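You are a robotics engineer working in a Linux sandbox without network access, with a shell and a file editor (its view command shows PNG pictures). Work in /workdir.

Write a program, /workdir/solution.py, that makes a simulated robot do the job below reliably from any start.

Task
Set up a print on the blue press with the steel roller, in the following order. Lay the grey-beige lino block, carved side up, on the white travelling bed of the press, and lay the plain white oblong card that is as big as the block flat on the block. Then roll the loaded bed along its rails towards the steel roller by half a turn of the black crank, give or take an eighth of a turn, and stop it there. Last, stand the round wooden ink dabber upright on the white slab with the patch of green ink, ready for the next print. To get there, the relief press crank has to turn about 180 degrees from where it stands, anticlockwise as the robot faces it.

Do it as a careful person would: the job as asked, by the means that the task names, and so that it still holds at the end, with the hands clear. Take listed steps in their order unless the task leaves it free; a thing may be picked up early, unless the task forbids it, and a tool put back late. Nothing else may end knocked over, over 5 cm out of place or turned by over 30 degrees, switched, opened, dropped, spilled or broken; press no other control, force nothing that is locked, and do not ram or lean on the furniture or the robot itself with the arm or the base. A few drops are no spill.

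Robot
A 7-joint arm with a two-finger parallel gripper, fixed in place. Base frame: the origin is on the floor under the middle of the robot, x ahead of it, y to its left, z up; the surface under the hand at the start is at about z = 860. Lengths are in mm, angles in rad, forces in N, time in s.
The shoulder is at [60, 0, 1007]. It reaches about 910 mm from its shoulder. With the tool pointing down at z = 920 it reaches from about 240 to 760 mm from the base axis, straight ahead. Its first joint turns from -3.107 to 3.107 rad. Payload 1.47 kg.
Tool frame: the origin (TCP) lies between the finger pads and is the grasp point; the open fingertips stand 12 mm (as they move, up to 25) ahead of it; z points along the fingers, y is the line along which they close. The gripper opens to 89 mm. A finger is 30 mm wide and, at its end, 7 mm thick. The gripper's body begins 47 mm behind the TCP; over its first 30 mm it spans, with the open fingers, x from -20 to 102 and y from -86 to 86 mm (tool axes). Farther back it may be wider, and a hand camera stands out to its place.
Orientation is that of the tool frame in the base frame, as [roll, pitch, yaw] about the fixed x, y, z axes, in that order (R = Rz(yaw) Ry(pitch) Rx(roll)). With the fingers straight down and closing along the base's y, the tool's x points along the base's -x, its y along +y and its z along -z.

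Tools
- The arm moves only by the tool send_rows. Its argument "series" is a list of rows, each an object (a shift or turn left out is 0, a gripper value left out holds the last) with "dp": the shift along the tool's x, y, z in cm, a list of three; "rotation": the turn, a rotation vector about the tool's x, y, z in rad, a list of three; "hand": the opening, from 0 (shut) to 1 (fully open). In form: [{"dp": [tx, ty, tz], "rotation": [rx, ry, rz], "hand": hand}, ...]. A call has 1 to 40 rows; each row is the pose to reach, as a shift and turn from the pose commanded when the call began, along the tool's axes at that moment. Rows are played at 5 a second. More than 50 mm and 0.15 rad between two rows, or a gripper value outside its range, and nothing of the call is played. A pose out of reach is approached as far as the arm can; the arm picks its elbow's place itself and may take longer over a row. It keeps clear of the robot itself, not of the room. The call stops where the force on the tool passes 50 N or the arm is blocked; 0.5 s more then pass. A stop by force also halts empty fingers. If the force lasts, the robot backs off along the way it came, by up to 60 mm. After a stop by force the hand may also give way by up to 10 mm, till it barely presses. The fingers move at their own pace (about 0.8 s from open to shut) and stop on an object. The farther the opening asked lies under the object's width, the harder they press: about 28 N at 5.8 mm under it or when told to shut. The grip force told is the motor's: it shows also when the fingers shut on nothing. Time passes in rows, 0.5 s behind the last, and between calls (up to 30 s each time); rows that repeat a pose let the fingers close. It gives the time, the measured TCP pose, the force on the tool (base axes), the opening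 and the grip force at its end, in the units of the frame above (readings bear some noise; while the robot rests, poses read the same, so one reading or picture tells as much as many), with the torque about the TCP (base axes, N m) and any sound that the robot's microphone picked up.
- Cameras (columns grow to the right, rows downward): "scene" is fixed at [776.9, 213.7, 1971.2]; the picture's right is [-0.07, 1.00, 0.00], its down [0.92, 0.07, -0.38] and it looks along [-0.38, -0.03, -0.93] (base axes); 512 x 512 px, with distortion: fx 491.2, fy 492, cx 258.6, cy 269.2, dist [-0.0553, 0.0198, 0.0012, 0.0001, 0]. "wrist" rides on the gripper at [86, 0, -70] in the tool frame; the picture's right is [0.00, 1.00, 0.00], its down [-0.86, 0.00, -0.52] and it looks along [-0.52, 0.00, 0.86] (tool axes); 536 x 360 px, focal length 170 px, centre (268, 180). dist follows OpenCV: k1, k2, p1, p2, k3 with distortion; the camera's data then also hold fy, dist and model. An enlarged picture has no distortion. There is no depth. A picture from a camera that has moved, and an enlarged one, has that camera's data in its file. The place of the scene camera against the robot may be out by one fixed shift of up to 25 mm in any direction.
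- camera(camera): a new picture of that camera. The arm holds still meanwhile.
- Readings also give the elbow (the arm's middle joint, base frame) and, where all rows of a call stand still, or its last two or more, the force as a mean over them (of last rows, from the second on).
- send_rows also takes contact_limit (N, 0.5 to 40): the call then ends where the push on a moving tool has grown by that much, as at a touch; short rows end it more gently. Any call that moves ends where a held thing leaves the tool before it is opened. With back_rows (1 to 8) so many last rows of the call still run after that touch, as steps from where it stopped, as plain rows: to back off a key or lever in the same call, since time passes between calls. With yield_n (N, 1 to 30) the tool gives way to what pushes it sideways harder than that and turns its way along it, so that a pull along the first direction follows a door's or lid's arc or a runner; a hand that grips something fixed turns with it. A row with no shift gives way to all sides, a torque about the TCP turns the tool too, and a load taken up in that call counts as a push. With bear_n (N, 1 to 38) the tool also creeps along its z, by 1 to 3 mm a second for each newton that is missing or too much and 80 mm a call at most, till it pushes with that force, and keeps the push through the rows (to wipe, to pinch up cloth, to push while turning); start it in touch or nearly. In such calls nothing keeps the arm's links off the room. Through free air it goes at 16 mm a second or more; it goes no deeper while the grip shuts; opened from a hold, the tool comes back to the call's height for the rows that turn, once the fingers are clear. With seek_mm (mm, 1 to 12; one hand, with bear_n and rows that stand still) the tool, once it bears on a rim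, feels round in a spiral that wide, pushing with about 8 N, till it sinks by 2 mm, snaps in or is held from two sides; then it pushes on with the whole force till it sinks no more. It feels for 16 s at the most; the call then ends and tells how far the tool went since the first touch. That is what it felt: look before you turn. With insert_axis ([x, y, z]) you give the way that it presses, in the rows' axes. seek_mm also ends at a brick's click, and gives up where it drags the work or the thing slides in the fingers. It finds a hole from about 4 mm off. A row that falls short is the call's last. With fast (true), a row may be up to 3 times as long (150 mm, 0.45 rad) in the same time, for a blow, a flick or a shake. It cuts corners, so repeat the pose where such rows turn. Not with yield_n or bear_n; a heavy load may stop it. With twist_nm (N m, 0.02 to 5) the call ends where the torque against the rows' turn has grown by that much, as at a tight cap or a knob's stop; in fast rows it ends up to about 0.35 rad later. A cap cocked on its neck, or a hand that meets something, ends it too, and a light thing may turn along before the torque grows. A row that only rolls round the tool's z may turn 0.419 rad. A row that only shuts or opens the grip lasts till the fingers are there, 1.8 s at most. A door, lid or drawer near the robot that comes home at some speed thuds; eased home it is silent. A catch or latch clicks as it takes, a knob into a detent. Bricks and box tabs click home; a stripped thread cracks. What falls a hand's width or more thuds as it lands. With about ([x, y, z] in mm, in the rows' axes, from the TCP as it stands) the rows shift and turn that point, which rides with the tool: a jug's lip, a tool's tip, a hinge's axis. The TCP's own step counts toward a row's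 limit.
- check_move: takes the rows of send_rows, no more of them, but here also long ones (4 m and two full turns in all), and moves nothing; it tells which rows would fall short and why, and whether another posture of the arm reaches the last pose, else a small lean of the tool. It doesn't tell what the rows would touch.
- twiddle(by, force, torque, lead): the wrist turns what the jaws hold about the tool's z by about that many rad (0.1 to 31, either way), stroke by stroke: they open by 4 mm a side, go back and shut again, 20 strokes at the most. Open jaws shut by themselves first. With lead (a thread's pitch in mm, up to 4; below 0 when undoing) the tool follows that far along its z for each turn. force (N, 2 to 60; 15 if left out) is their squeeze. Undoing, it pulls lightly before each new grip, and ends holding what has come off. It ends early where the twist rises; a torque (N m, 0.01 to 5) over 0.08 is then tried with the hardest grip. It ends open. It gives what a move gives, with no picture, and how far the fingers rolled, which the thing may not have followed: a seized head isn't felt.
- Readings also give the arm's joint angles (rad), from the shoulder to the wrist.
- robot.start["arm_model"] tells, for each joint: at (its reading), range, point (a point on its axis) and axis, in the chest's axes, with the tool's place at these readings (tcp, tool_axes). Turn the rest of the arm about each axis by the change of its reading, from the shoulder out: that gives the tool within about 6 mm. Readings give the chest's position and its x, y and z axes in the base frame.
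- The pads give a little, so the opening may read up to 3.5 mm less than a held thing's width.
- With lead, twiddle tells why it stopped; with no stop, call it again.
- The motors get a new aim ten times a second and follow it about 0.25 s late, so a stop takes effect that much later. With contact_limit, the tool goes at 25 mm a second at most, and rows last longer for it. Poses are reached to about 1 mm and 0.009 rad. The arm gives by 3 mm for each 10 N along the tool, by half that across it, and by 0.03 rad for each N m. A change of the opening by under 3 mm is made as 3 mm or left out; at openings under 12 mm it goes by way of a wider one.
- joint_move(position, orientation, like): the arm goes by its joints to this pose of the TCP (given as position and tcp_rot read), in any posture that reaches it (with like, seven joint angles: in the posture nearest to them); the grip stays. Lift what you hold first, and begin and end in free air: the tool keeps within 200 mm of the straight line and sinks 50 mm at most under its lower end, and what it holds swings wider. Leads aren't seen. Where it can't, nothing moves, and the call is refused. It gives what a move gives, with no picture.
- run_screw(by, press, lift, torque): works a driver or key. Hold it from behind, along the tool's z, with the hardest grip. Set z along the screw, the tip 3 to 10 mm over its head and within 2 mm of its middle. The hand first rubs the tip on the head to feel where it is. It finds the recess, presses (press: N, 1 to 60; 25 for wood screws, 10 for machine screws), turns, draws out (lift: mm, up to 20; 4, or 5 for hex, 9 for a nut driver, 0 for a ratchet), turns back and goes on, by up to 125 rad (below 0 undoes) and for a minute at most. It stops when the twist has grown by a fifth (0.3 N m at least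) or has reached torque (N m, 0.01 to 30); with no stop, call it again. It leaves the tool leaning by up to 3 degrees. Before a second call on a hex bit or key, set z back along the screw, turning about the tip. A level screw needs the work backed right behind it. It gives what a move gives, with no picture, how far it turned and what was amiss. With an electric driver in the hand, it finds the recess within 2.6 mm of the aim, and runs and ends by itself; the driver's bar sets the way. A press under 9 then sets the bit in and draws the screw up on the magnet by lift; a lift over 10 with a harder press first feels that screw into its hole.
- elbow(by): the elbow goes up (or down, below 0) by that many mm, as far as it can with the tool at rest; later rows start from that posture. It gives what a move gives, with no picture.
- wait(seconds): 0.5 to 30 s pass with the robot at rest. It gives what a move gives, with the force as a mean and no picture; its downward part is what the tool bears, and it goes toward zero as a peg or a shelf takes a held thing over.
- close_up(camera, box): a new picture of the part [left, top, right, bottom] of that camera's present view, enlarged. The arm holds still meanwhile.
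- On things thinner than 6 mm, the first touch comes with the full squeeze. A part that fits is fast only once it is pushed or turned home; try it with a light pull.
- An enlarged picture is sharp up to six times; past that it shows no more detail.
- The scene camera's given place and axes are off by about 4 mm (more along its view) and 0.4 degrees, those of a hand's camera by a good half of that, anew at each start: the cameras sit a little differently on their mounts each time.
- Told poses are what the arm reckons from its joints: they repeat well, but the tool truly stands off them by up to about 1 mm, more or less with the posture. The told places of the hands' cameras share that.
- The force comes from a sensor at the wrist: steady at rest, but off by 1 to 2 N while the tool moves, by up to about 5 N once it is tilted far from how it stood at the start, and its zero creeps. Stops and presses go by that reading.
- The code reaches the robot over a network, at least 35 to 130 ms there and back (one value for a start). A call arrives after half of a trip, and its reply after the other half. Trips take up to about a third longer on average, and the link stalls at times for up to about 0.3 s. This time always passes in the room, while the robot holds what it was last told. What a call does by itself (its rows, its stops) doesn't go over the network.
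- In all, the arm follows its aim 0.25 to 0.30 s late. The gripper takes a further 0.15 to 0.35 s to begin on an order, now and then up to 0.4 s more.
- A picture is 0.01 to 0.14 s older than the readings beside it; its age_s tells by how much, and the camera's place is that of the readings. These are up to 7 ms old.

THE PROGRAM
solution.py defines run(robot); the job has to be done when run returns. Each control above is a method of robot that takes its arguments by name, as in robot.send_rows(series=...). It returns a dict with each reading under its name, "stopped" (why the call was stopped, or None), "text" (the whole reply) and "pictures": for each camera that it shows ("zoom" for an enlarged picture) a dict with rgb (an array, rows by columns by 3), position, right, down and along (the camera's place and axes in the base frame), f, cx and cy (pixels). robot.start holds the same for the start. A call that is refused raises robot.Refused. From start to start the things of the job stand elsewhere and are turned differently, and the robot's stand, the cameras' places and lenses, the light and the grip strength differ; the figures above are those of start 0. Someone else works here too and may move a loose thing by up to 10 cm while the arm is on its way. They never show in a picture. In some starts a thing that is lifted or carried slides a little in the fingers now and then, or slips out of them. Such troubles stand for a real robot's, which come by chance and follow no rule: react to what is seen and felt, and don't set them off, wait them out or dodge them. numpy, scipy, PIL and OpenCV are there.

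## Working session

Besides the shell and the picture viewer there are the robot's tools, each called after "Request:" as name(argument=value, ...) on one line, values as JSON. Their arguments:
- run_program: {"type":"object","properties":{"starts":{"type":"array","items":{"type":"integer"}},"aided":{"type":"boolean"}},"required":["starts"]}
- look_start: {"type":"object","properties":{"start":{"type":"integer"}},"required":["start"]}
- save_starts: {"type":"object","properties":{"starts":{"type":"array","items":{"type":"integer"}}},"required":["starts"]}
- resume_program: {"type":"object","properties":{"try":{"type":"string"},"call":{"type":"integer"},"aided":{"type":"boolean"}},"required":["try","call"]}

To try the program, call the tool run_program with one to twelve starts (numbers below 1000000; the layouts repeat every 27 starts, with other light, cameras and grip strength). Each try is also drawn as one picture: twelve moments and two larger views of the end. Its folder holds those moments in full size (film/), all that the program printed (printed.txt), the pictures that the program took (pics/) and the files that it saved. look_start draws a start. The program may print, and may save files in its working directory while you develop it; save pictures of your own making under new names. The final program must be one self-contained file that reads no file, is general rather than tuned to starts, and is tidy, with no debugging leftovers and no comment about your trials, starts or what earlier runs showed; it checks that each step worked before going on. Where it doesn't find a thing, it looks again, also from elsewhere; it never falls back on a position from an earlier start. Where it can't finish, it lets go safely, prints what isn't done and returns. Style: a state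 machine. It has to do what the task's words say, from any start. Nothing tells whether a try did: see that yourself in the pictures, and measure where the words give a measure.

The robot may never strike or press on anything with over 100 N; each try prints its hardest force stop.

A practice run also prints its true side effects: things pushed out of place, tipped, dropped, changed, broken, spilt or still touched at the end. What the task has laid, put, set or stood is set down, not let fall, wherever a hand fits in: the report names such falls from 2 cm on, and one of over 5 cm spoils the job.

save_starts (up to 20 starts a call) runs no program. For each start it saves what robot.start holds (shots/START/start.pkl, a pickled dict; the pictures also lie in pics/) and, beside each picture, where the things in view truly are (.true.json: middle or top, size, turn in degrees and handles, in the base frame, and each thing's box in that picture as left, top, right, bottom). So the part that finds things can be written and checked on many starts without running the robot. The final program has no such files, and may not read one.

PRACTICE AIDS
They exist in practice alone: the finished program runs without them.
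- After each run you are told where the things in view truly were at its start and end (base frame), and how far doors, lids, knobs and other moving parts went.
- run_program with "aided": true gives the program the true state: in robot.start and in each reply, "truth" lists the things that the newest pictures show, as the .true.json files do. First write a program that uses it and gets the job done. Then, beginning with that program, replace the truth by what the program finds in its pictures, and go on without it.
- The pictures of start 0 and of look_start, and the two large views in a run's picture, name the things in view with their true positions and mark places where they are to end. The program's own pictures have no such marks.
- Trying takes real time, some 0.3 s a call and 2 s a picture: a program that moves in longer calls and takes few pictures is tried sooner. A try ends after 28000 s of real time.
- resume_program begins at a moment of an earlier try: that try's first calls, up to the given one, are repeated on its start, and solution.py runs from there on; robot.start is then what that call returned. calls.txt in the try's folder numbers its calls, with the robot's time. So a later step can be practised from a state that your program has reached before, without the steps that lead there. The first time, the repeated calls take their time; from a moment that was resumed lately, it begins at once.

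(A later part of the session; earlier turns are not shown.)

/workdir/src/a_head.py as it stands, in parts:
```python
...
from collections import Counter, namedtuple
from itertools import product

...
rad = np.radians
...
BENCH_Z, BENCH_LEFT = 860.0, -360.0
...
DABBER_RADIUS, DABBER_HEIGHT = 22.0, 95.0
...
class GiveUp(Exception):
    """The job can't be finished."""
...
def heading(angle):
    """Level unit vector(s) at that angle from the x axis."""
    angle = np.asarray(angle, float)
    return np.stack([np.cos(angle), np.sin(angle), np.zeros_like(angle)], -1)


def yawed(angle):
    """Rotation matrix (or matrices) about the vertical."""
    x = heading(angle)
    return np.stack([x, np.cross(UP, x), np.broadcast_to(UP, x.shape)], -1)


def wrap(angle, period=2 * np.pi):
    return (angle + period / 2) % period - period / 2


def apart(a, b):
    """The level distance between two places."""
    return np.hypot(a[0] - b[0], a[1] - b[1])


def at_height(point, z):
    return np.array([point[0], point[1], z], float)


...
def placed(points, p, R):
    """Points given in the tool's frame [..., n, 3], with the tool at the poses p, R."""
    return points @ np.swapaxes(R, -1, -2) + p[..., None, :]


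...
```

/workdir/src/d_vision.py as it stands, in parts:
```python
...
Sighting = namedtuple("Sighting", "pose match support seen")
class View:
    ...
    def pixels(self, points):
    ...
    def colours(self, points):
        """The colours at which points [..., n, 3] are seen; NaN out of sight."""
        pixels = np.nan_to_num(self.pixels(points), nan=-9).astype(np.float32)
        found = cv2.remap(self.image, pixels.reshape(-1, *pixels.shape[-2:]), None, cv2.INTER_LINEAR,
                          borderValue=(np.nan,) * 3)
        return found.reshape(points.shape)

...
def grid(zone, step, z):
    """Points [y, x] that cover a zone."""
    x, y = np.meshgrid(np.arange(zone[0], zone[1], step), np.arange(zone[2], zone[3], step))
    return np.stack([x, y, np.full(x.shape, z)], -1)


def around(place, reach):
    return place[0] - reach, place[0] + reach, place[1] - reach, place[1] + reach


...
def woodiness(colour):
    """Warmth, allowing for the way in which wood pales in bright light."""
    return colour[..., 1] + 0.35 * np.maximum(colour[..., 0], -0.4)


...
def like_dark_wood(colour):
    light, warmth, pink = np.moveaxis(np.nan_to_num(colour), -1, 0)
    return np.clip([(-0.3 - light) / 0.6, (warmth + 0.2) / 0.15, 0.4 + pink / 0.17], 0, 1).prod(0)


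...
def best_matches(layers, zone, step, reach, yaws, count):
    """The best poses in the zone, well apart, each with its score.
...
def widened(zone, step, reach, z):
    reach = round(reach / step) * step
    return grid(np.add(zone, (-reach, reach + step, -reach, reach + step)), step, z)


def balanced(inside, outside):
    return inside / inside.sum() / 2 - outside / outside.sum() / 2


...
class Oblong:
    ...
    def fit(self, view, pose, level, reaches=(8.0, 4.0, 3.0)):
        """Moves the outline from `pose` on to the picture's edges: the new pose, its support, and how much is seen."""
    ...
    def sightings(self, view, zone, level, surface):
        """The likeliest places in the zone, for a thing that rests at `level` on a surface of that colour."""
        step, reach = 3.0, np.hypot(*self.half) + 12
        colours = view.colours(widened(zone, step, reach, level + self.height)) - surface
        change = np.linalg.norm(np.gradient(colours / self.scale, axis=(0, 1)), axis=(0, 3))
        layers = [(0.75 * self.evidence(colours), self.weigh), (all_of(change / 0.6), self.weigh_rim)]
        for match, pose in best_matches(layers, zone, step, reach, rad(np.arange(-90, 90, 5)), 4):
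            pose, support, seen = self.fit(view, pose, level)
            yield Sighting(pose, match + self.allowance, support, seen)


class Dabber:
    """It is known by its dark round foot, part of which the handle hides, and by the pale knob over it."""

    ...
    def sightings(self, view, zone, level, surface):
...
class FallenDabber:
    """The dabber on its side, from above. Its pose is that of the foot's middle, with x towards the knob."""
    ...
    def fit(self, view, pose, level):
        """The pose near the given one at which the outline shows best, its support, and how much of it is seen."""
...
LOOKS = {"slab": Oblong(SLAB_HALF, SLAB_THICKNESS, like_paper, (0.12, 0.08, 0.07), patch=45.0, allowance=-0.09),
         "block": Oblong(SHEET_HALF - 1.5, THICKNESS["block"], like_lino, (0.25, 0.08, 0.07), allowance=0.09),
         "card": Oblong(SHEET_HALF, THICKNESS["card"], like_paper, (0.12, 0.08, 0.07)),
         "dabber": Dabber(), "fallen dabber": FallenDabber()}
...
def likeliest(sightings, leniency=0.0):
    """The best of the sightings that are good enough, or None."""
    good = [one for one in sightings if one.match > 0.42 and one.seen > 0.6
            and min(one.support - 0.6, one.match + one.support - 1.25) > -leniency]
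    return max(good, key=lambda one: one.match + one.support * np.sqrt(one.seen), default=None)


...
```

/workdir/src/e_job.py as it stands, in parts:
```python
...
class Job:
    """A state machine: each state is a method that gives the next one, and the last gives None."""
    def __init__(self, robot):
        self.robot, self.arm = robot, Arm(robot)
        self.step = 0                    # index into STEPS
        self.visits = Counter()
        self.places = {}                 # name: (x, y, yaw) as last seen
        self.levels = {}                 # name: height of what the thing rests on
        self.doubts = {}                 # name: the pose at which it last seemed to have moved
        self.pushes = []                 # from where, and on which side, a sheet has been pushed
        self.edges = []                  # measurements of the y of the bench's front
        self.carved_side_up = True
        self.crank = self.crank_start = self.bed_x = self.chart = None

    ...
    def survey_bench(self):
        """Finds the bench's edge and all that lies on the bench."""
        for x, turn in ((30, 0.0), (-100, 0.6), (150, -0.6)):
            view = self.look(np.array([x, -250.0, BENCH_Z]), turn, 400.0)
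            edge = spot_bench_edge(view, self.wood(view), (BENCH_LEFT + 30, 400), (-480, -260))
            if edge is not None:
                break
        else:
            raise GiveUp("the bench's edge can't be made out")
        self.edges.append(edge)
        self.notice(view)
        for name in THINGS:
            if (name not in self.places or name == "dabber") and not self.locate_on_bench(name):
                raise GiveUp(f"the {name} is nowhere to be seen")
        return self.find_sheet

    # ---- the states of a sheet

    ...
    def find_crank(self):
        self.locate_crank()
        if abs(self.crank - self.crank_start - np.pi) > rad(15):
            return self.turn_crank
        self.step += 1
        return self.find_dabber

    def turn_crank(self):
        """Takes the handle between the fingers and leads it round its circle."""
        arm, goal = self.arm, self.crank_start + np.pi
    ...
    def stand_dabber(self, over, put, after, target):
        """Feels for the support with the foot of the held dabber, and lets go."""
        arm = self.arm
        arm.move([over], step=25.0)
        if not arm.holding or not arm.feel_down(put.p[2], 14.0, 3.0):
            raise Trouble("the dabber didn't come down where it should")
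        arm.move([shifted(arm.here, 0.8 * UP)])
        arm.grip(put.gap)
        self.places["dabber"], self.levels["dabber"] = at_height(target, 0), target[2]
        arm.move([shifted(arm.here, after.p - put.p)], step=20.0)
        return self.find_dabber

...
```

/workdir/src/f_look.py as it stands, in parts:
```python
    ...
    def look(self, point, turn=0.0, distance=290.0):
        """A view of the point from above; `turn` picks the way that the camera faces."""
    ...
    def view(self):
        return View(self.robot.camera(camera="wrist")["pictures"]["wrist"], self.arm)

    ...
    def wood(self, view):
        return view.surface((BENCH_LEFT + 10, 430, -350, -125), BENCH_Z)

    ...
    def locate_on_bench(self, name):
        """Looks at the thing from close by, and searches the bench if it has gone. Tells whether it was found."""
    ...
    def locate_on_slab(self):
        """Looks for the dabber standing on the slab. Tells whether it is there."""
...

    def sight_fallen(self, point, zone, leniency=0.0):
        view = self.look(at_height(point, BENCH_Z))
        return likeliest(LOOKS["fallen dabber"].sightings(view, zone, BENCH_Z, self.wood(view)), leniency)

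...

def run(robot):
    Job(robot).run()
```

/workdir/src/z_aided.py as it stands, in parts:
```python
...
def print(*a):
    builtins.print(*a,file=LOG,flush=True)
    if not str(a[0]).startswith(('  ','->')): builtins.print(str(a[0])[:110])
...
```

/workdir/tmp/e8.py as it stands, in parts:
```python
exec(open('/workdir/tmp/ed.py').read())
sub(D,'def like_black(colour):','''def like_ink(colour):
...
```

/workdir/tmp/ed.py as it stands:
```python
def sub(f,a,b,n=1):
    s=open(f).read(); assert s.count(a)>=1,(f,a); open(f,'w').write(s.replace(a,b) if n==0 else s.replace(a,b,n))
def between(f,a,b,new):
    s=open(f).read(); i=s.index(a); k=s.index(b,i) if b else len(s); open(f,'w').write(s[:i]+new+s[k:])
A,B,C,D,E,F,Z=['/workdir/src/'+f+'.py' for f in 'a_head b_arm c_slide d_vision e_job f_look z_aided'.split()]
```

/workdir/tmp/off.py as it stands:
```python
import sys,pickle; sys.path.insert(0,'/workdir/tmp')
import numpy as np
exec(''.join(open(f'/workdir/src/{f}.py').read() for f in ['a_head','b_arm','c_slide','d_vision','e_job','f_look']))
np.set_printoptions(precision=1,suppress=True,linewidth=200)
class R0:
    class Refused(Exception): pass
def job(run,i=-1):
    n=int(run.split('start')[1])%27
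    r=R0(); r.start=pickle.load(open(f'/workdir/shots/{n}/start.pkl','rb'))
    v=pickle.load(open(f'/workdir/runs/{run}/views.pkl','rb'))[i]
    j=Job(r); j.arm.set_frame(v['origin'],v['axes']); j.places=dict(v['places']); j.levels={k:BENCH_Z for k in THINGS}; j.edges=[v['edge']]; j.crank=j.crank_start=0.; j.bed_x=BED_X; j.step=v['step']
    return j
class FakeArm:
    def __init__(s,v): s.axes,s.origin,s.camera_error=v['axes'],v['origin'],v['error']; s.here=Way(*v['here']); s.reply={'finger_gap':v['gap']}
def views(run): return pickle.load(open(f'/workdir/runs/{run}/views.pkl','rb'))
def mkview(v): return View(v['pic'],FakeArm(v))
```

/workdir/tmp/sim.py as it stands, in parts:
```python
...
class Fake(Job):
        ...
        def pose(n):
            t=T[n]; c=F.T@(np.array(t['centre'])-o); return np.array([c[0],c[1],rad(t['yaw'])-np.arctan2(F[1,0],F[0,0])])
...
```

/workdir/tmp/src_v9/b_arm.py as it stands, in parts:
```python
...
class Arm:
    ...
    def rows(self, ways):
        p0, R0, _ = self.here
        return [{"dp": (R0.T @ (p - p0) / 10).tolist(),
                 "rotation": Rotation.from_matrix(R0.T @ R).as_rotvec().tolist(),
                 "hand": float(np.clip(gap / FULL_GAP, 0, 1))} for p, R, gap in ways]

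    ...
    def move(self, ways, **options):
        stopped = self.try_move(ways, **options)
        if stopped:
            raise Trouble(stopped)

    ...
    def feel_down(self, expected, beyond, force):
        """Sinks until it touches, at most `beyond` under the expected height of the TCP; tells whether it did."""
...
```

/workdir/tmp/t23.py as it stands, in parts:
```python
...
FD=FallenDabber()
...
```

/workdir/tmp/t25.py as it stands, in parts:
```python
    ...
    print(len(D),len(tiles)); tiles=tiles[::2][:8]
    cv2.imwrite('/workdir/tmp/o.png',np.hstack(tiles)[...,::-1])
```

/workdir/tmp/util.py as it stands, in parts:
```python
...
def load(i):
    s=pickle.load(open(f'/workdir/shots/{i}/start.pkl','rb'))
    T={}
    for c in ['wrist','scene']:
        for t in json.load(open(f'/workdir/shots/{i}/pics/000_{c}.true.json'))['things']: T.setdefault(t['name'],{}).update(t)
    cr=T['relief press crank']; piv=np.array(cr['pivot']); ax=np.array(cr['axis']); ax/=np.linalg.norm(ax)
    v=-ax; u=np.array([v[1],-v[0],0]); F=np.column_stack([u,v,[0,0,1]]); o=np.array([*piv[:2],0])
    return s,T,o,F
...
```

```bash
cd /workdir; cat > tmp/mkfal.py <<'P'
exec(open('/workdir/tmp/off.py').read())
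import glob,os
D=[]
for d in sorted(glob.glob('/workdir/runs/07[3-9]*')+glob.glob('/workdir/runs/08*')):
    run=os.path.basename(d)
    if not os.path.exists(d+'/views.pkl'): continue
    for i,w in enumerate(views(run)):
        T=w['truth'].get('ink dabber')
        if T and T['centre'][2]>860 and w['calls'][0]=='view' and 'has_moved' not in w['calls'] and w['origin'][0]!=0:
            m=w['axes'].T@(np.array(T['centre'])-w['origin']); v=mkview(w)
            if apart(v.eye,m)<125: D.append((run,i,w,m,T['tilt']>60))
pickle.dump(D,open('/workdir/tmp/fal.pkl','wb')); print(len(D),sum(d[4] for d in D))
P
python tmp/mkfal.py; cat > tmp/t27.py <<'P'
exec(open('/workdir/tmp/off.py').read())
D=pickle.load(open('/workdir/tmp/fal.pkl','rb')); FD=FallenDabber(); rows=[]
for run,i,w,m,lying in D:
    v=mkview(w); wood=Job.wood(None,v)
    for s in FD.sightings(v,around(m,60),BENCH_Z,wood):
        e=(at_height(s.pose,878)+35.2*heading(s.pose[2])-m)[:2]; good=lying and np.hypot(*e)<6
        if s.match+s.support<1.15: continue
        foot=v.colours(placed(grid((-8,11,-14,15),2.,19.),at_height(s.pose,860),yawed(s.pose[2])))-wood
        core=v.colours(placed(grid((22,71,-4,5),2.,19.),at_height(s.pose,860),yawed(s.pose[2])))-wood
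        rows.append((good,lying,s.match,s.support,np.nanpercentile(foot[...,0],90),np.nanpercentile(core[...,0].mean(0),10),np.nanpercentile(woodiness(core).mean(0),10),np.nanpercentile(core[...,2].mean(0),10),m[2]))
R=np.array(rows); np.set_printoptions(precision=2)
for name,k in (('good',R[:,0]==1),('lying, off',(R[:,0]==0)&(R[:,1]==1)),('standing bench',(R[:,1]==0)&(R[:,8]<910)),('standing slab',(R[:,1]==0)&(R[:,8]>910))):
    print(name,k.sum()); print(np.nanpercentile(R[k,2:8],[0,5,25,50,75,95,100],axis=0).T)
pickle.dump(R,open('/workdir/tmp/R.pkl','wb'))
P
python tmp/t27.py 2>&1 | grep -v Warn
```

```text
281 183
good 177
[[ 0.32  0.48  0.62  0.66  0.74  0.79  0.84]
 [ 0.57  0.79  0.86  0.93  0.98  1.    1.  ]
 [-1.32 -1.11 -0.95 -0.85 -0.75 -0.63 -0.43]
 [-1.99 -0.42 -0.25 -0.13 -0.06  0.07  0.19]
 [-0.6  -0.    0.04  0.07  0.1   0.13  0.15]
 [-0.02 -0.01  0.01  0.01  0.03  0.05  0.1 ]]
lying, off 4
[[ 0.42  0.42  0.42  0.49  0.58  0.61  0.62]
 [ 0.74  0.74  0.74  0.79  0.84  0.85  0.86]
 [-1.01 -0.98 -0.88 -0.76 -0.54 -0.21 -0.12]
 [-1.81 -1.61 -0.82 -0.48 -0.42 -0.3  -0.26]
 [-0.6  -0.51 -0.17 -0.01  0.    0.02  0.03]
 [ 0.01  0.01  0.02  0.04  0.06  0.08  0.08]]
standing bench 40
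[[ 0.4   0.46  0.54  0.56  0.58  0.6   0.62]
 [ 0.57  0.62  0.67  0.71  0.74  0.76  0.83]
 [-1.55 -1.14 -0.95 -0.84 -0.69 -0.58 -0.2 ]
 [-1.89 -1.49 -1.05 -0.76 -0.52 -0.19 -0.12]
 [-1.26 -0.91 -0.17 -0.05  0.02  0.03  0.08]
 [-0.05 -0.04 -0.03 -0.02  0.    0.06  0.11]]
standing slab 26
[[ 0.51  0.51  0.53  0.56  0.6   0.67  0.67]
 [ 0.62  0.62  0.67  0.71  0.76  0.81  0.81]
 [-1.57 -1.51 -1.2  -0.98 -0.69 -0.4   0.35]
 [-0.97 -0.96 -0.61 -0.48 -0.36 -0.15  0.  ]
 [-0.47 -0.41 -0.31 -0.07 -0.    0.04  0.05]
 [-0.45 -0.3  -0.03 -0.01 -0.    0.01  0.02]]
```

```bash
cd /workdir; cat > tmp/e9.py <<'P'
exec(open('/workdir/tmp/ed.py').read())
sub(D,'''            pose, support, seen = self.fit(view, pose, level)
            yield Sighting(pose, match, support, seen)
''','''            pose, support, seen = self.fit(view, pose, level)
            core = placed(grid((22, 71, -3, 4), 2.0, self.AXIS_Z), at_height(pose, level), yawed(pose[2]))
            colours = view.colours(core).mean(0) - surface
            wooden = (colours[:, 0] > -0.5) & (woodiness(colours) > -0.04) & (colours[:, 2] > -0.06)
            yield Sighting(pose, match - (1 - wooden.mean()), support, seen)
''')
P
python tmp/e9.py; cat > tmp/t27.py <<'P'
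exec(open('/workdir/tmp/off.py').read())
D=pickle.load(open('/workdir/tmp/fal.pkl','rb')); FD=FallenDabber(); rows=[]
for run,i,w,m,lying in D:
    v=mkview(w); wood=Job.wood(None,v)
    s=max(FD.sightings(v,around(m,60),BENCH_Z,wood),key=lambda s:s.match+s.support)
    e=(at_height(s.pose,878)+35.2*heading(s.pose[2])-m)[:2]; good=lying and np.hypot(*e)<6
    rows.append((good,lying,s.match,s.support,s.match+s.support,m[2]))
    if lying and (not good or s.match+s.support<1.3) or not lying and s.match+s.support>1.2: print(run,i,lying,good,m,'d%.0f'%apart(v.eye,m),'%.2f %.2f %.1f'%s[1:])
R=np.array(rows); np.set_printoptions(precision=2)
for name,k in (('good',R[:,0]==1),('standing bench',(R[:,1]==0)&(R[:,5]<910)),('standing slab',(R[:,1]==0)&(R[:,5]>910))):
    print(name,k.sum()); print(np.nanpercentile(R[k,2:5],[0,5,25,50,75,95,100],axis=0).T)
P
python tmp/t27.py 2>&1 | grep -v Warn; python tmp/t23.py 2>&1 | grep -A2 -E "^[0-9]+ [0-9]"
```

```text
074_start5021 46 True False [ -22.3 -178.   878. ] d56 0.46 0.57 1.0
074_start5021 56 True True [ -22.3 -178.   878. ] d38 -0.53 0.74 1.0
074_start5021 58 True False [ -22.3 -178.   878. ] d45 0.39 0.45 1.0
074_start5021 64 True False [ -22.3 -178.   878. ] d44 0.36 0.52 1.0
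074_start5022 58 True False [ 203.  -175.1  878. ] d112 0.62 0.86 1.0
075_start5023 36 False False [ 199.7 -208.7  915. ] d84 0.57 0.81 1.0
075_start5023 38 False False [ 199.7 -208.7  915. ] d85 0.58 0.79 1.0
075_start5023 40 True False [  24.1 -351.2  878. ] d36 0.51 0.52 1.0
075_start5023 58 False False [ 199.7 -205.8  915. ] d86 0.55 0.81 1.0
075_start5023 60 False False [ 199.7 -205.8  915. ] d85 0.55 0.81 1.0
075_start5023 78 True True [  42.7 -166.   878. ] d36 0.37 0.76 1.0
075_start5023 82 True True [  42.7 -166.   878. ] d36 0.37 0.88 1.0
075_start5023 84 True False [  42.7 -166.   878. ] d48 0.21 0.48 1.0
075_start5023 86 True True [  42.7 -166.   878. ] d35 0.35 0.86 1.0
075_start5023 91 True True [  42.7 -166.   878. ] d35 0.37 0.67 1.0
075_start5023 128 True True [  42.7 -166.   878. ] d34 0.41 0.86 1.0
075_start5023 132 True False [  42.7 -166.   878. ] d47 0.18 0.81 1.0
075_start5023 135 True True [  42.7 -166.   878. ] d37 0.32 0.83 1.0
075_start5023 140 True True [  42.7 -166.   878. ] d39 0.39 0.79 1.0
075_start5023 142 True True [  42.7 -166.   878. ] d35 0.39 0.86 1.0
075_start5026 66 False False [  98.6 -264.2  907. ] d82 0.57 0.74 1.0
075_start5026 68 False False [  98.6 -264.2  907. ] d78 0.59 0.74 1.0
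075_start5026 70 False False [  98.6 -264.2  907. ] d68 0.46 0.76 1.0
075_start5026 74 False False [  98.6 -264.2  907. ] d71 0.50 0.76 1.0
075_start5026 89 False False [  98.6 -264.2  907. ] d76 0.58 0.76 1.0
075_start5027 21 False False [ 348.8 -242.9  915. ] d78 0.48 0.76 1.0
075_start5027 88 False False [ 346.8 -240.9  915. ] d79 0.55 0.81 1.0
good 176
[[-0.53  0.45  0.61  0.66  0.74  0.79  0.84]
 [ 0.67  0.79  0.86  0.93  0.98  1.    1.  ]
 [ 0.21  1.33  1.51  1.58  1.65  1.75  1.81]]
standing bench 71
[[-0.24  0.03  0.21  0.34  0.45  0.54  0.59]
 [ 0.29  0.43  0.55  0.62  0.69  0.75  0.83]
 [ 0.36  0.58  0.83  0.92  1.05  1.24  1.34]]
standing slab 27
[[-0.09 -0.01  0.12  0.25  0.41  0.56  0.58]
 [ 0.31  0.36  0.46  0.62  0.75  0.81  0.81]
 [ 0.41  0.46  0.56  0.75  1.12  1.37  1.38]]
0 40 53
   074_start5027 13 d 4 h 292 match 0.70 sup 0.95 seen 1.0 rel -24
   075_start5026 12 d 1 h 290 match 0.64 sup 0.93 seen 1.0 rel -172
--
40 80 47
   074_start5027 14 d 74 h 291 match 0.76 sup 0.98 seen 1.0 rel -86
   075_start5026 46 d 67 h 297 match 0.73 sup 0.93 seen 1.0 rel -35
--
80 120 44
   075_start5026 45 d 80 h 297 match 0.80 sup 1.00 seen 1.0 rel 25
   075_start5027 13 d 84 h 291 match 0.57 sup 0.90 seen 1.0 rel -99
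--
120 200 157
   075_start5026 44 d 127 h 290 match 0.70 sup 1.00 seen 1.0 rel -12
   072_start5020 16 d 148 h 292 match 0.70 sup 0.69 seen 1.0 rel -8
```

```bash
cd /workdir; cat > tmp/e10.py <<'P'
exec(open('/workdir/tmp/ed.py').read())
sub(A,'from itertools import product','from itertools import combinations, product')
between(F,'    def sight_fallen(','def run(robot)','''    def sight_fallen(self, point, zone):
        view = self.look(at_height(point, BENCH_Z))
        return likeliest(LOOKS["fallen dabber"].sightings(view, zone, BENCH_Z, self.wood(view)))

    def locate_fallen(self, near):
        """Tells whether the dabber lies on its side there; only then does its handle show alike from two sides."""
        found = [self.sight_fallen(near[:2] + aside, around(near, 35)) for aside in ((0, 0), (-65, -30), (65, -30))]
        for one, other in combinations(filter(None, found), 2):
            best = likeliest((one, other), leniency=-0.15)
            if best and apart(one.pose, other.pose) < 8 and abs(wrap(one.pose[2] - other.pose[2])) < rad(10):
                self.places["fallen dabber"], self.levels["fallen dabber"] = best.pose, BENCH_Z
                self.places.pop("dabber", None)
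                return True
        return False

    def locate_dabber(self):
        """Notes where the slab is, and where the dabber stands or lies."""
        self.places.pop("fallen dabber", None)
        if not self.locate_on_bench("slab"):
            raise GiveUp("the slab is nowhere to be seen")
        if self.visits[3, "move_dabber"] and self.locate_on_slab() or self.locate_on_bench("dabber"):
            if self.stood_at is None or apart(self.places["dabber"], self.stood_at) > 9:
                self.locate_fallen(self.places["dabber"])
            return
        for y, x in product((-290.0, -190.0), (30.0, -110.0, -250.0, 170.0, 310.0)):
            hunch = self.sight_fallen((x, y), (BENCH_LEFT, 400, self.edge, -100))
            if hunch and self.locate_fallen(hunch.pose):
                return
        raise GiveUp("the dabber is nowhere to be seen")


''')
sub(E,'''        self.carved_side_up = True
''','''        self.stood_at = None             # where the dabber was last left standing
        self.carved_side_up = True
''')
sub(E,'''                raise GiveUp(f"the {name} is nowhere to be seen")
        return self.find_sheet
''','''                raise GiveUp(f"the {name} is nowhere to be seen")
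        self.stood_at = self.places["dabber"]
        return self.find_sheet
''')
sub(E,'''            return self.find_dabber
        arm.move([take], step=15.0)
''','''            return self.find_dabber
        self.stood_at = None
        arm.move([take], step=15.0)
''')
sub(E,'''arm.feel_down(put.p[2], 14.0, 3.0)''','''arm.feel_down(put.p[2], 22.0, 3.0)''')
sub(E,'''        self.places["dabber"], self.levels["dabber"] = at_height(target, 0), target[2]
''','''        self.places["dabber"], self.levels["dabber"], self.stood_at = at_height(target, 0), target[2], target
''')
P
python tmp/e10.py; cat > tmp/t28.py <<'P'
exec(open('/workdir/tmp/off.py').read())
V=views('075_start5026'); tiles=[]; m=np.array([98.6,-264.2,872])
for i in (66,68,70,74,89):
    v=mkview(V[i]); wood=Job.wood(None,v)
    print(i,[ '%s %.2f %.2f %.1f'%s for s in LOOKS['dabber'].sightings(v,around(m,20),860,wood)][:1])
    g=grid(around(m,50),.5,872)[::-1]; px=np.nan_to_num(v.pixels(g),nan=-9).astype(np.float32)
    im=cv2.remap(V[i]['pic']['rgb'],px,None,cv2.INTER_CUBIC); col=v.colours(g)-wood
    f=lambda a: np.repeat(np.clip(np.nan_to_num(a)*255,0,255).astype(np.uint8)[...,None],3,2)
    tiles.append(np.vstack([im,f(like_dark_wood(col))]))
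cv2.imwrite('/workdir/tmp/o.png',np.hstack(tiles)[...,::-1])
P
python tmp/t28.py
```

```text
66 ['[  62.6 -254.2    0. ] 0.55 0.50 1.0']
68 ['[  62.6 -240.2    0. ] 0.58 0.50 1.0']
70 ['[  65.6 -239.2    0. ] 0.53 0.46 1.0']
74 ['[  78.6 -253.2    0. ] 0.55 1.00 1.0']
89 ['[  62.6 -252.2    0. ] 0.54 0.79 1.0']
```

View /workdir/tmp/o.png

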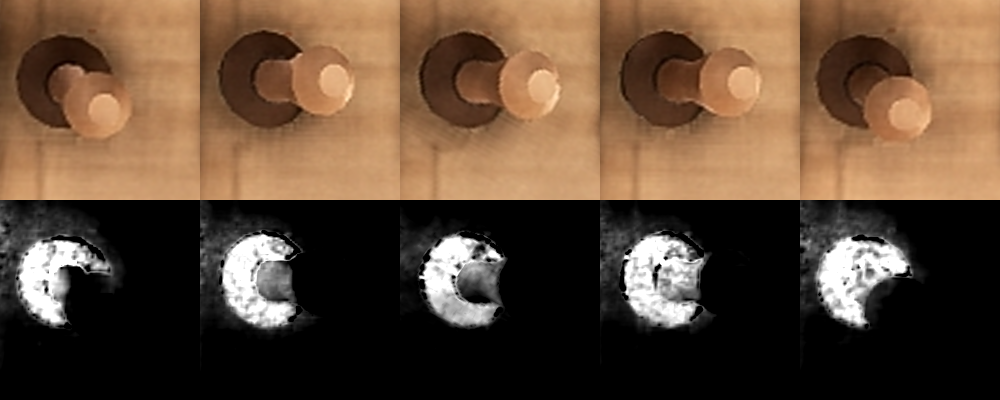

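```bash
cd /workdir; python - <<'P'
exec(open('/workdir/tmp/off.py').read())
V=views('075_start5026')
for i in list(range(40,56))+[66,89]:
    w=V[i]; T=w['truth'].get('ink dabber'); 
    if T: print(i,w['calls'][1:4],w['axes'].T@(np.array(T['centre'])-w['origin']),T['tilt'],T['foot_top_z'],mkview(w).eye)
P
grep -n -A12 "t=495" runs/075_start5026/log.txt | cut -c1-150
```

```text
40 ['look', 'sight_fallen', 'locate_dabber'] [ 110.9 -227.3  878. ] 98 [845.0, 911.0] [  31.8 -290.9 1150. ]
41 ['look', 'sight_fallen', 'locate_fallen'] [ 110.9 -227.3  878. ] 98 [845.0, 911.0] [ 118.6 -264.9 1150.3]
42 ['look', 'sight_fallen', 'locate_fallen'] [ 110.9 -227.3  878. ] 98 [845.0, 911.0] [ 186.5 -251.8 1148.4]
43 ['has_moved', 'right_dabber', 'go'] [ 110.9 -227.3  878. ] 98 [845.0, 911.0] [ 116.4 -285.8 1037.9]
44 ['look', 'locate_on_bench', 'locate_dabber'] [  65.6 -265.   881. ] 93 [852.0, 910.0] [ 224.3 -236.9 1149.5]
45 ['look', 'locate_on_slab', 'locate_dabber'] [  65.6 -265.   881. ] 93 [852.0, 910.0] [ 173.8 -297.  1156.5]
46 ['look', 'locate_on_slab', 'locate_dabber'] [  65.6 -265.   881. ] 93 [852.0, 910.0] [ 154.3 -226.5 1157.3]
47 ['look', 'locate_on_bench', 'locate_dabber'] [  65.6 -265.   881. ] 93 [852.0, 910.0] [ 131.4 -336.1 1149.1]
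48 ['look', 'locate_on_bench', 'locate_dabber'] [  65.6 -265.   881. ] 93 [852.0, 910.0] [  31.6 -260.7 1210. ]
49 ['look', 'locate_on_bench', 'locate_dabber'] [  65.6 -265.   881. ] 93 [852.0, 910.0] [-237.7 -259.5 1209.7]
50 ['look', 'locate_on_bench', 'locate_dabber'] [  65.6 -265.   881. ] 93 [852.0, 910.0] [ 143.6 -334.9 1149.5]
51 ['look', 'locate_on_bench', 'locate_dabber'] [  65.6 -265.   881. ] 93 [852.0, 910.0] [ 261.7 -260.7 1209.7]
52 ['look', 'locate_on_bench', 'locate_dabber'] [  65.6 -265.   881. ] 93 [852.0, 910.0] [  31.6 -170.9 1209.4]
53 ['look', 'locate_on_bench', 'locate_dabber'] [  65.6 -265.   881. ] 93 [852.0, 910.0] [ 136.3 -329.7 1149.9]
54 ['look', 'locate_on_bench', 'locate_dabber'] [  65.6 -265.   881. ] 93 [852.0, 910.0] [-238.4 -171.3 1209.3]
55 ['look', 'locate_on_bench', 'locate_dabber'] [  65.6 -265.   881. ] 93 [852.0, 910.0] [ 144.  -336.6 1149. ]
66 ['look', 'locate_on_slab', 'locate_dabber'] [  98.6 -264.2  907. ] 31 [853.0, 961.0] [ 173.9 -296.8 1156.8]
89 ['look', 'sight_fallen', 'locate_dabber'] [  98.6 -264.2  907. ] 31 [853.0, 961.0] [ 170.5 -290.  1149.3]
67:-> right_dabber (step 3, t=495)
68-   approach 51/56 q [ 0.8 -0.2  0.2  2.4 -1.   0.7  1.7]
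69-   feel False -0.1
70-   grip 0 25.2 28.1
71-   feel True -3.9
72-   grip 60 59.6 0.1
73--> find_dabber (step 3, t=526)
74-  bench True slab [ 222.3 -236.7   -1.3] z860 err [-0.6 -0.6  0.1] z860 t0 edge -380.4 up True
75-  bench False dabber - z860 edge -380.4 up True
76-   fallen? [  72.  -253.4   10.6] 0.56 0.71 1.0
77-   fallen? [  73.  -253.4    0. ] 0.59 0.74 1.0
78-   fallen? [  77.  -257.4   18.3] 0.55 0.69 1.0
79-   fallen? [ 228.  -219.4  228. ] 0.54 0.74 1.0
```

```bash
cd /workdir; cat > tmp/e11.py <<'P'
exec(open('/workdir/tmp/ed.py').read())
between(D,'class Dabber:','class FallenDabber:','''class Dabber:
    """It is known by its dark round foot, part of which the handle hides, and by the pale knob over it.

    With a `tilt`, it leans on its foot's bevel, and the yaw of its pose tells which way."""

    FOOT_Z, KNOB_Z, REACH = 12.0, 85.0, 36.0
    HANDLE = ((26, 11), (40, 9), (55, 11), (70, 13), (80, 14), (92, 9))         # height, radius

    def __init__(self, tilt=0.0):
        self.axis = np.array([np.sin(tilt), 0.0, np.cos(tilt)])
        self.yaws = rad(np.arange(0, 360, 10)) if tilt else [0.0]

    def off_handle(self, points, eye, yaw):
        """How far points of the foot's plane lie outside the handle's image; all is given from the foot's middle."""
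        offs = []
        for height, radius in self.HANDLE:
            centre = (height - self.FOOT_Z) * yawed(yaw) @ self.axis
            spread = eye[2] / (eye[2] - centre[2])
            offs.append(np.linalg.norm((points - eye - spread * (centre - eye))[..., :2], axis=-1) - radius * spread)
        return np.min(offs, 0)

    def weigh(self, points, eye=None, yaw=0.0):
        out = np.linalg.norm(points, axis=-1) - DABBER_RADIUS
        off = np.inf if eye is None else self.off_handle(points, eye, yaw)
        return balanced((out < -0.5) & (out > -12) & (off > 1), (out < 8) & ((out > 0.5) & (off > 1) | (off < -2)))

    def sightings(self, view, zone, level, surface):
        def best(zone, step, weigh, count):
            points = widened(zone, step, self.REACH, level + self.FOOT_Z)
            evidence = like_dark_wood(view.colours(points) - surface) * (points[..., 0] > BENCH_LEFT)
            return best_matches([(evidence, weigh)], zone, step, self.REACH, [0.0], count)

        rim = DABBER_RADIUS * heading(np.arange(17) * np.pi / 8)
        for (_, rough), yaw in product(best(zone, 3.0, self.weigh, 4), self.yaws):
            eye = view.eye - at_height(rough, level + self.FOOT_Z)
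            match, pose = best(around(rough, 16), 1.0, lambda points: self.weigh(points, eye, yaw), 1)[0]
            middle = at_height(pose, level + self.FOOT_Z)
            normals = rim[self.off_handle(1.15 * rim, view.eye - middle, yaw) > 1] / DABBER_RADIUS
            normals = normals[middle[0] + (DABBER_RADIUS + 5) * normals[:, 0] > BENCH_LEFT]
            inner, outer = (view.colours(middle + normals[None] * (DABBER_RADIUS + out))[0] for out in (-4, 5))
            wood_ends = like_dark_wood(inner - surface) - like_dark_wood(outer - surface) > 0.3
            lighter, _, pinker = (outer - inner).T
            step, seen = wood_ends | (lighter > 0.22) | (pinker < -0.2), np.isfinite(lighter)
            knob = middle + (self.KNOB_Z - self.FOOT_Z) * yawed(yaw) @ self.axis
            light, warmth, _ = view.colours(knob[None, None])[0, 0] - surface
            match *= 3.3 if light > -0.65 and warmth > -0.15 else 1.8
            yield Sighting(at_height(pose, yaw), match, step[seen].sum() / max(seen.sum(), 1),
                           seen.sum() / max(len(seen), 6))


''')
P
cp src/d_vision.py tmp/dv.bak; python tmp/e11.py; cat > tmp/t28.py <<'P'
exec(open('/workdir/tmp/off.py').read())
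import time
LD=Dabber(rad(31)); b=lambda S: max(S,key=lambda s:s.match+s.support)
f=lambda s: '%s %.2f %.2f %.1f'%(s.pose*(1,1,57.3),*s[1:])
D=pickle.load(open('/workdir/tmp/fal.pkl','rb')); t=time.time(); n=0
for run,i,w,m,lying in D:
    tilt=w['truth']['ink dabber']['tilt']
    if tilt>60 and i%6 or tilt<5 and i%3: continue
    v=mkview(w); wood=Job.wood(None,v); n+=1
    l,s=(b(X.sightings(v,around(m,35),860,wood)) for X in (LD,LOOKS['dabber']))
    print(run[-4:],i,'t',tilt,'z%.0f d%.0f'%(m[2],apart(v.eye,m)),f(l),'|',f(s))
print((time.time()-t)/n)
P
python tmp/t28.py | sort -k4,4n | cut -c1-120
```

```text
0.5709425799817924
5021 33 t 0 z907 d5 [-246.2 -202.6  330. ] 0.61 1.00 1.0 | [-245.2 -203.6    0. ] 1.02 1.00 1.0
5021 36 t 0 z915 d4 [ 304.  -292.2  310. ] 0.40 1.00 1.0 | [ 305.  -293.2    0. ] 1.03 1.00 1.0
5022 27 t 0 z907 d80 [-260.5 -279.9  110. ] 1.17 1.00 1.0 | [-260.5 -278.9    0. ] 1.21 1.00 1.0
5022 3 t 0 z907 d84 [-148.2 -135.8   50. ] 0.83 1.00 1.0 | [-156.2 -148.8    0. ] 0.64 1.00 1.0
5022 3 t 0 z907 d84 [-151.2 -147.8  290. ] 0.86 1.00 1.0 | [-152.2 -148.8    0. ] 0.79 1.00 1.0
5022 33 t 0 z915 d2 [ 359.7 -275.1  310. ] 0.41 1.00 1.0 | [ 361.7 -278.1    0. ] 0.72 1.00 1.0
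5023 33 t 0 z907 d1 [-245.4 -200.3  290. ] 0.82 0.86 1.0 | [-262.4 -177.3    0. ] 0.70 0.54 1.0
5023 36 t 0 z915 d84 [ 198.7 -205.7   80. ] 1.15 0.93 1.0 | [ 198.7 -204.7    0. ] 1.16 1.00 1.0
5023 51 t 0 z907 d87 [ 279.1 -323.3   20. ] 0.79 0.93 1.0 | [ 273.1 -320.3    0. ] 0.60 1.00 1.0
5023 60 t 0 z915 d85 [ 198.7 -201.8   90. ] 1.18 1.00 1.0 | [ 198.7 -200.8    0. ] 1.21 1.00 1.0
5024 18 t 0 z907 d78 [ 219.5 -238.8  110. ] 1.19 1.00 1.0 | [ 219.5 -238.8    0. ] 1.27 1.00 1.0
5026 21 t 0 z915 d77 [ 224.8 -233.1   50. ] 0.88 0.87 1.0 | [ 225.8 -233.1    0. ] 0.90 1.00 1.0
5026 3 t 0 z907 d112 [-211.  -159.1  280. ] 1.06 1.00 1.0 | [-210.  -160.1    0. ] 0.95 1.00 1.0
5027 18 t 0 z907 d4 [-259.1 -321.3  300. ] 0.68 1.00 1.0 | [-259.1 -323.3    0. ] 0.82 0.94 1.0
5027 21 t 0 z915 d5 [ 346.7 -239.3  320. ] 0.42 1.00 1.0 | [ 347.7 -241.3    0. ] 0.77 1.00 1.0
5027 21 t 0 z915 d78 [ 351.8 -239.9   40. ] 0.98 0.93 1.0 | [ 352.8 -239.9    0. ] 1.01 1.00 1.0
5027 48 t 0 z907 d82 [ 235.  -319.2  110. ] 1.05 0.93 1.0 | [ 235.  -318.2    0. ] 1.11 1.00 1.0
5027 54 t 0 z915 d5 [ 347.8 -243.9  250. ] 0.53 1.00 1.0 | [ 347.8 -244.9    0. ] 1.00 1.00 1.0
5027 84 t 0 z907 d5 [  56.  -304.7   20. ] 0.69 1.00 1.0 | [  57.  -305.7    0. ] 0.63 0.94 1.0
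5027 87 t 0 z915 d5 [ 344.8 -239.9  310. ] 0.42 1.00 1.0 | [ 346.8 -241.9    0. ] 0.79 1.00 1.0
5026 102 t 31 z907 d104 [  82.6 -257.2   10. ] 0.91 1.00 1.0 | [  78.6 -252.2    0. ] 0.42 1.00 1.0
5026 103 t 31 z907 d22 [  82.6 -256.2  340. ] 0.80 1.00 1.0 | [  85.6 -259.2    0. ] 0.38 0.82 1.0
5026 104 t 31 z907 d62 [  82.6 -254.2  340. ] 1.02 1.00 1.0 | [  86.6 -253.2    0. ] 0.69 0.77 1.0
5026 66 t 31 z907 d82 [  80.6 -256.2  330. ] 1.19 1.00 1.0 | [  59.6 -249.2    0. ] 0.52 0.57 1.0
5026 67 t 31 z907 d67 [  82.6 -258.2    0. ] 0.91 1.00 1.0 | [  77.6 -260.2    0. ] 0.67 0.92 1.0
5026 68 t 31 z907 d78 [  81.6 -254.2  330. ] 1.20 1.00 1.0 | [  62.6 -240.2    0. ] 0.58 0.50 1.0
5026 69 t 31 z907 d67 [  86.6 -259.2  330. ] 0.72 0.92 1.0 | [  88.6 -257.2    0. ] 0.77 0.83 1.0
5026 70 t 31 z907 d68 [  81.6 -255.2  330. ] 1.12 1.00 1.0 | [  62.6 -241.2    0. ] 0.55 0.77 1.0
5026 73 t 31 z907 d114 [  89.6 -260.2   40. ] 0.87 0.86 1.0 | [  88.6 -261.2    0. ] 0.87 0.77 1.0
5026 74 t 31 z907 d71 [  82.6 -255.2  330. ] 1.04 1.00 1.0 | [  77.6 -252.2    0. ] 0.56 1.00 1.0
5026 75 t 31 z907 d60 [  82.6 -255.2  330. ] 1.08 1.00 1.0 | [  74.6 -238.2    0. ] 0.53 0.71 1.0
5026 78 t 31 z907 d67 [  79.6 -256.2  300. ] 0.69 1.00 1.0 | [  85.6 -239.2    0. ] 0.58 0.58 1.0
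5026 81 t 31 z907 d72 [  82.6 -255.2  320. ] 0.99 1.00 1.0 | [  84.6 -254.2    0. ] 0.70 0.92 1.0
5026 82 t 31 z907 d27 [  82.6 -256.2  320. ] 0.98 1.00 1.0 | [  80.6 -231.2    0. ] 0.84 0.57 1.0
5026 83 t 31 z907 d65 [  83.6 -255.2  310. ] 0.98 1.00 1.0 | [  77.6 -238.2    0. ] 0.65 0.86 1.0
5026 87 t 31 z907 d34 [  85.6 -258.2  310. ] 0.79 1.00 1.0 | [  87.6 -258.2    0. ] 0.45 0.92 1.0
5026 88 t 31 z907 d63 [  83.6 -255.2  310. ] 0.89 1.00 1.0 | [  79.6 -238.2    0. ] 0.69 0.77 1.0
5026 89 t 31 z907 d76 [  81.6 -256.2  330. ] 1.17 0.92 1.0 | [  62.6 -252.2    0. ] 0.54 0.79 1.0
5026 90 t 31 z907 d22 [  83.6 -258.2  290. ] 0.80 1.00 1.0 | [  61.6 -243.2    0. ] 0.65 0.64 1.0
5026 91 t 31 z907 d61 [  82.6 -254.2  320. ] 0.93 1.00 1.0 | [  86.6 -253.2    0. ] 0.67 0.85 1.0
5026 93 t 31 z907 d26 [  82.6 -257.2  310. ] 0.83 1.00 1.0 | [  92.6 -262.2    0. ] 0.60 0.53 1.0
5026 94 t 31 z907 d64 [  85.6 -255.2  310. ] 0.89 1.00 1.0 | [  89.6 -252.2    0. ] 0.67 0.85 1.0
5026 95 t 31 z907 d99 [  77.6 -252.2  150. ] 0.71 1.00 1.0 | [  87.6 -261.2    0. ] 0.73 1.00 1.0
5026 96 t 31 z907 d18 [  81.6 -256.2  310. ] 0.85 1.00 1.0 | [  87.6 -272.2    0. ] 0.73 0.53 1.0
5026 97 t 31 z907 d64 [  84.6 -255.2  310. ] 1.00 1.00 1.0 | [  86.6 -252.2    0. ] 0.66 0.92 1.0
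5026 99 t 31 z907 d117 [  79.6 -256.2  340. ] 0.92 1.00 1.0 | [  79.6 -255.2    0. ] 0.36 1.00 1.0
5026 48 t 93 z881 d34 [  81.6 -262.   220. ] 0.52 0.86 1.0 | [  97.6 -260.     0. ] 0.19 0.64 1.0
5021 12 t 98 z878 d101 [-152.3 -175.4  210. ] 0.98 0.93 1.0 | [-152.3 -176.4    0. ] 0.69 0.85 1.0
5021 18 t 98 z878 d103 [-151.3 -175.4  210. ] 0.98 1.00 1.0 | [-151.3 -174.4    0. ] 0.58 0.77 1.0
5021 24 t 98 z878 d98 [-147.3 -176.4  210. ] 0.89 1.00 1.0 | [-133.3 -174.4    0. ] 0.70 0.64 1.0
5021 42 t 98 z878 d97 [ -14.3 -175.   230. ] 0.59 0.93 1.0 | [ -22.3 -152.     0. ] 0.42 0.50 1.0
5021 48 t 98 z878 d94 [ -18.3 -177.   230. ] 0.67 1.00 1.0 | [ -17.3 -179.     0. ] 0.42 0.85 1.0
5021 54 t 98 z878 d123 [ -12.3 -176.   230. ] 0.71 0.79 1.0 | [ -14.3 -177.     0. ] 0.48 0.64 1.0
5022 12 t 98 z878 d93 [-253.2 -282.7  230. ] 0.95 1.00 1.0 | [-261.2 -266.7    0. ] 0.51 0.50 1.0
5022 18 t 98 z878 d78 [ 220.8 -257.7   60. ] 0.88 0.93 1.0 | [ 204.8 -252.7    0. ] 0.62 0.58 1.0
5022 24 t 98 z878 d82 [-253.2 -283.7  230. ] 0.91 1.00 1.0 | [-258.2 -264.7    0. ] 0.59 0.50 1.0
5022 42 t 98 z878 d60 [ 187.  -163.1  310. ] 0.62 0.86 1.0 | [ 167.  -149.1    0. ] 0.45 0.92 1.0
5023 102 t 98 z878 d13 [  -1.3 -136.   320. ] 0.47 0.93 1.0 | [  -8.3 -131.     0. ] 0.16 0.92 1.0
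5023 108 t 98 z878 d55 [  29.7 -161.   310. ] 0.70 0.75 1.0 | [   6.7 -149.     0. ] 0.21 0.69 1.0
5023 12 t 98 z878 d101 [-145.5 -170.   210. ] 0.98 1.00 1.0 | [-145.5 -170.     0. ] 0.55 0.85 1.0
5023 120 t 98 z878 d14 [   1.7 -137.   290. ] 0.56 0.86 1.0 | [   0.7 -119.     0. ] 0.39 0.69 1.0
5023 132 t 98 z878 d47 [  48.7 -170.   250. ] 0.59 0.71 1.0 | [  45.7 -172.     0. ] 0.51 0.73 1.0
5023 18 t 98 z878 d103 [-145.5 -170.   240. ] 0.95 1.00 1.0 | [-145.5 -171.     0. ] 0.56 0.77 1.0
5023 24 t 98 z878 d102 [-145.5 -171.   210. ] 0.98 0.93 1.0 | [-145.5 -170.     0. ] 0.53 0.77 1.0
5023 48 t 98 z878 d39 [ -13.9 -341.2  340. ] 0.26 1.00 1.0 | [  14.1 -353.2    0. ] 0.44 0.83 1.0
5023 78 t 98 z878 d36 [  28.7 -163.   340. ] 0.43 0.62 1.0 | [  28.7 -169.     0. ] 0.68 0.58 1.0
5023 84 t 98 z878 d48 [  44.7 -167.   250. ] 0.54 0.71 1.0 | [  42.7 -171.     0. ] 0.45 0.67 1.0
5026 12 t 98 z878 d44 [-299.  -183.7  200. ] 0.83 1.00 1.0 | [-283.  -194.7    0. ] 0.53 0.50 1.0
5026 24 t 98 z878 d80 [  82.3 -266.1  200. ] 0.22 0.93 1.0 | [  82.3 -267.1    0. ] 0.24 1.00 1.0
5026 36 t 98 z878 d86 [ 107.9 -239.3   50. ] 0.60 0.80 1.0 | [ 112.9 -234.3    0. ] 0.66 0.75 1.0
5026 42 t 98 z878 d80 [ 110.9 -235.3   60. ] 0.59 1.00 1.0 | [ 112.9 -234.3    0. ] 0.36 0.77 1.0
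5027 12 t 98 z878 d107 [-237.2 -329.2  110. ] 1.00 1.00 1.0 | [-237.2 -329.2    0. ] 0.93 1.00 1.0
5027 12 t 98 z878 d38 [-293.3 -217.5  220. ] 0.79 1.00 1.0 | [-279.3 -215.5    0. ] 0.43 0.65 1.0
5027 24 t 98 z878 d82 [ 212.1 -339.3  200. ] 0.40 0.71 1.0 | [ 210.1 -339.3    0. ] 0.26 0.62 1.0
5027 30 t 98 z878 d54 [ 241.8 -282.5  350. ] 0.39 0.85 1.0 | [ 219.8 -292.5    0. ] 0.64 0.62 1.0
5027 36 t 98 z878 d81 [ 222.8 -289.5  200. ] 0.34 0.93 1.0 | [ 222.8 -288.5    0. ] 0.24 0.54 1.0
5027 42 t 98 z878 d38 [ 222.8 -287.5  260. ] 0.57 0.86 1.0 | [ 220.8 -292.5    0. ] 0.34 0.54 1.0
5027 42 t 98 z878 d49 [ 207.1 -340.3  210. ] 0.44 0.86 1.0 | [ 207.1 -314.3    0. ] 0.53 0.62 1.0
5027 48 t 98 z878 d98 [ 209.8 -284.5  320. ] 0.43 0.77 1.0 | [ 213.8 -287.5    0. ] 0.24 0.71 1.0
5027 60 t 98 z878 d59 [  67.  -295.7  310. ] 0.60 0.62 1.0 | [  76.  -270.7    0. ] 0.46 0.62 1.0
5027 66 t 98 z878 d58 [  67.  -296.7  320. ] 0.63 0.67 1.0 | [  75.  -270.7    0. ] 0.50 0.77 1.0
5027 72 t 98 z878 d57 [  66.  -295.7  320. ] 0.63 0.67 1.0 | [  75.  -270.7    0. ] 0.48 0.77 1.0
5027 78 t 98 z878 d83 [  62.  -300.7  340. ] 0.60 0.67 1.0 | [  72.  -272.7    0. ] 0.21 0.85 1.0
```

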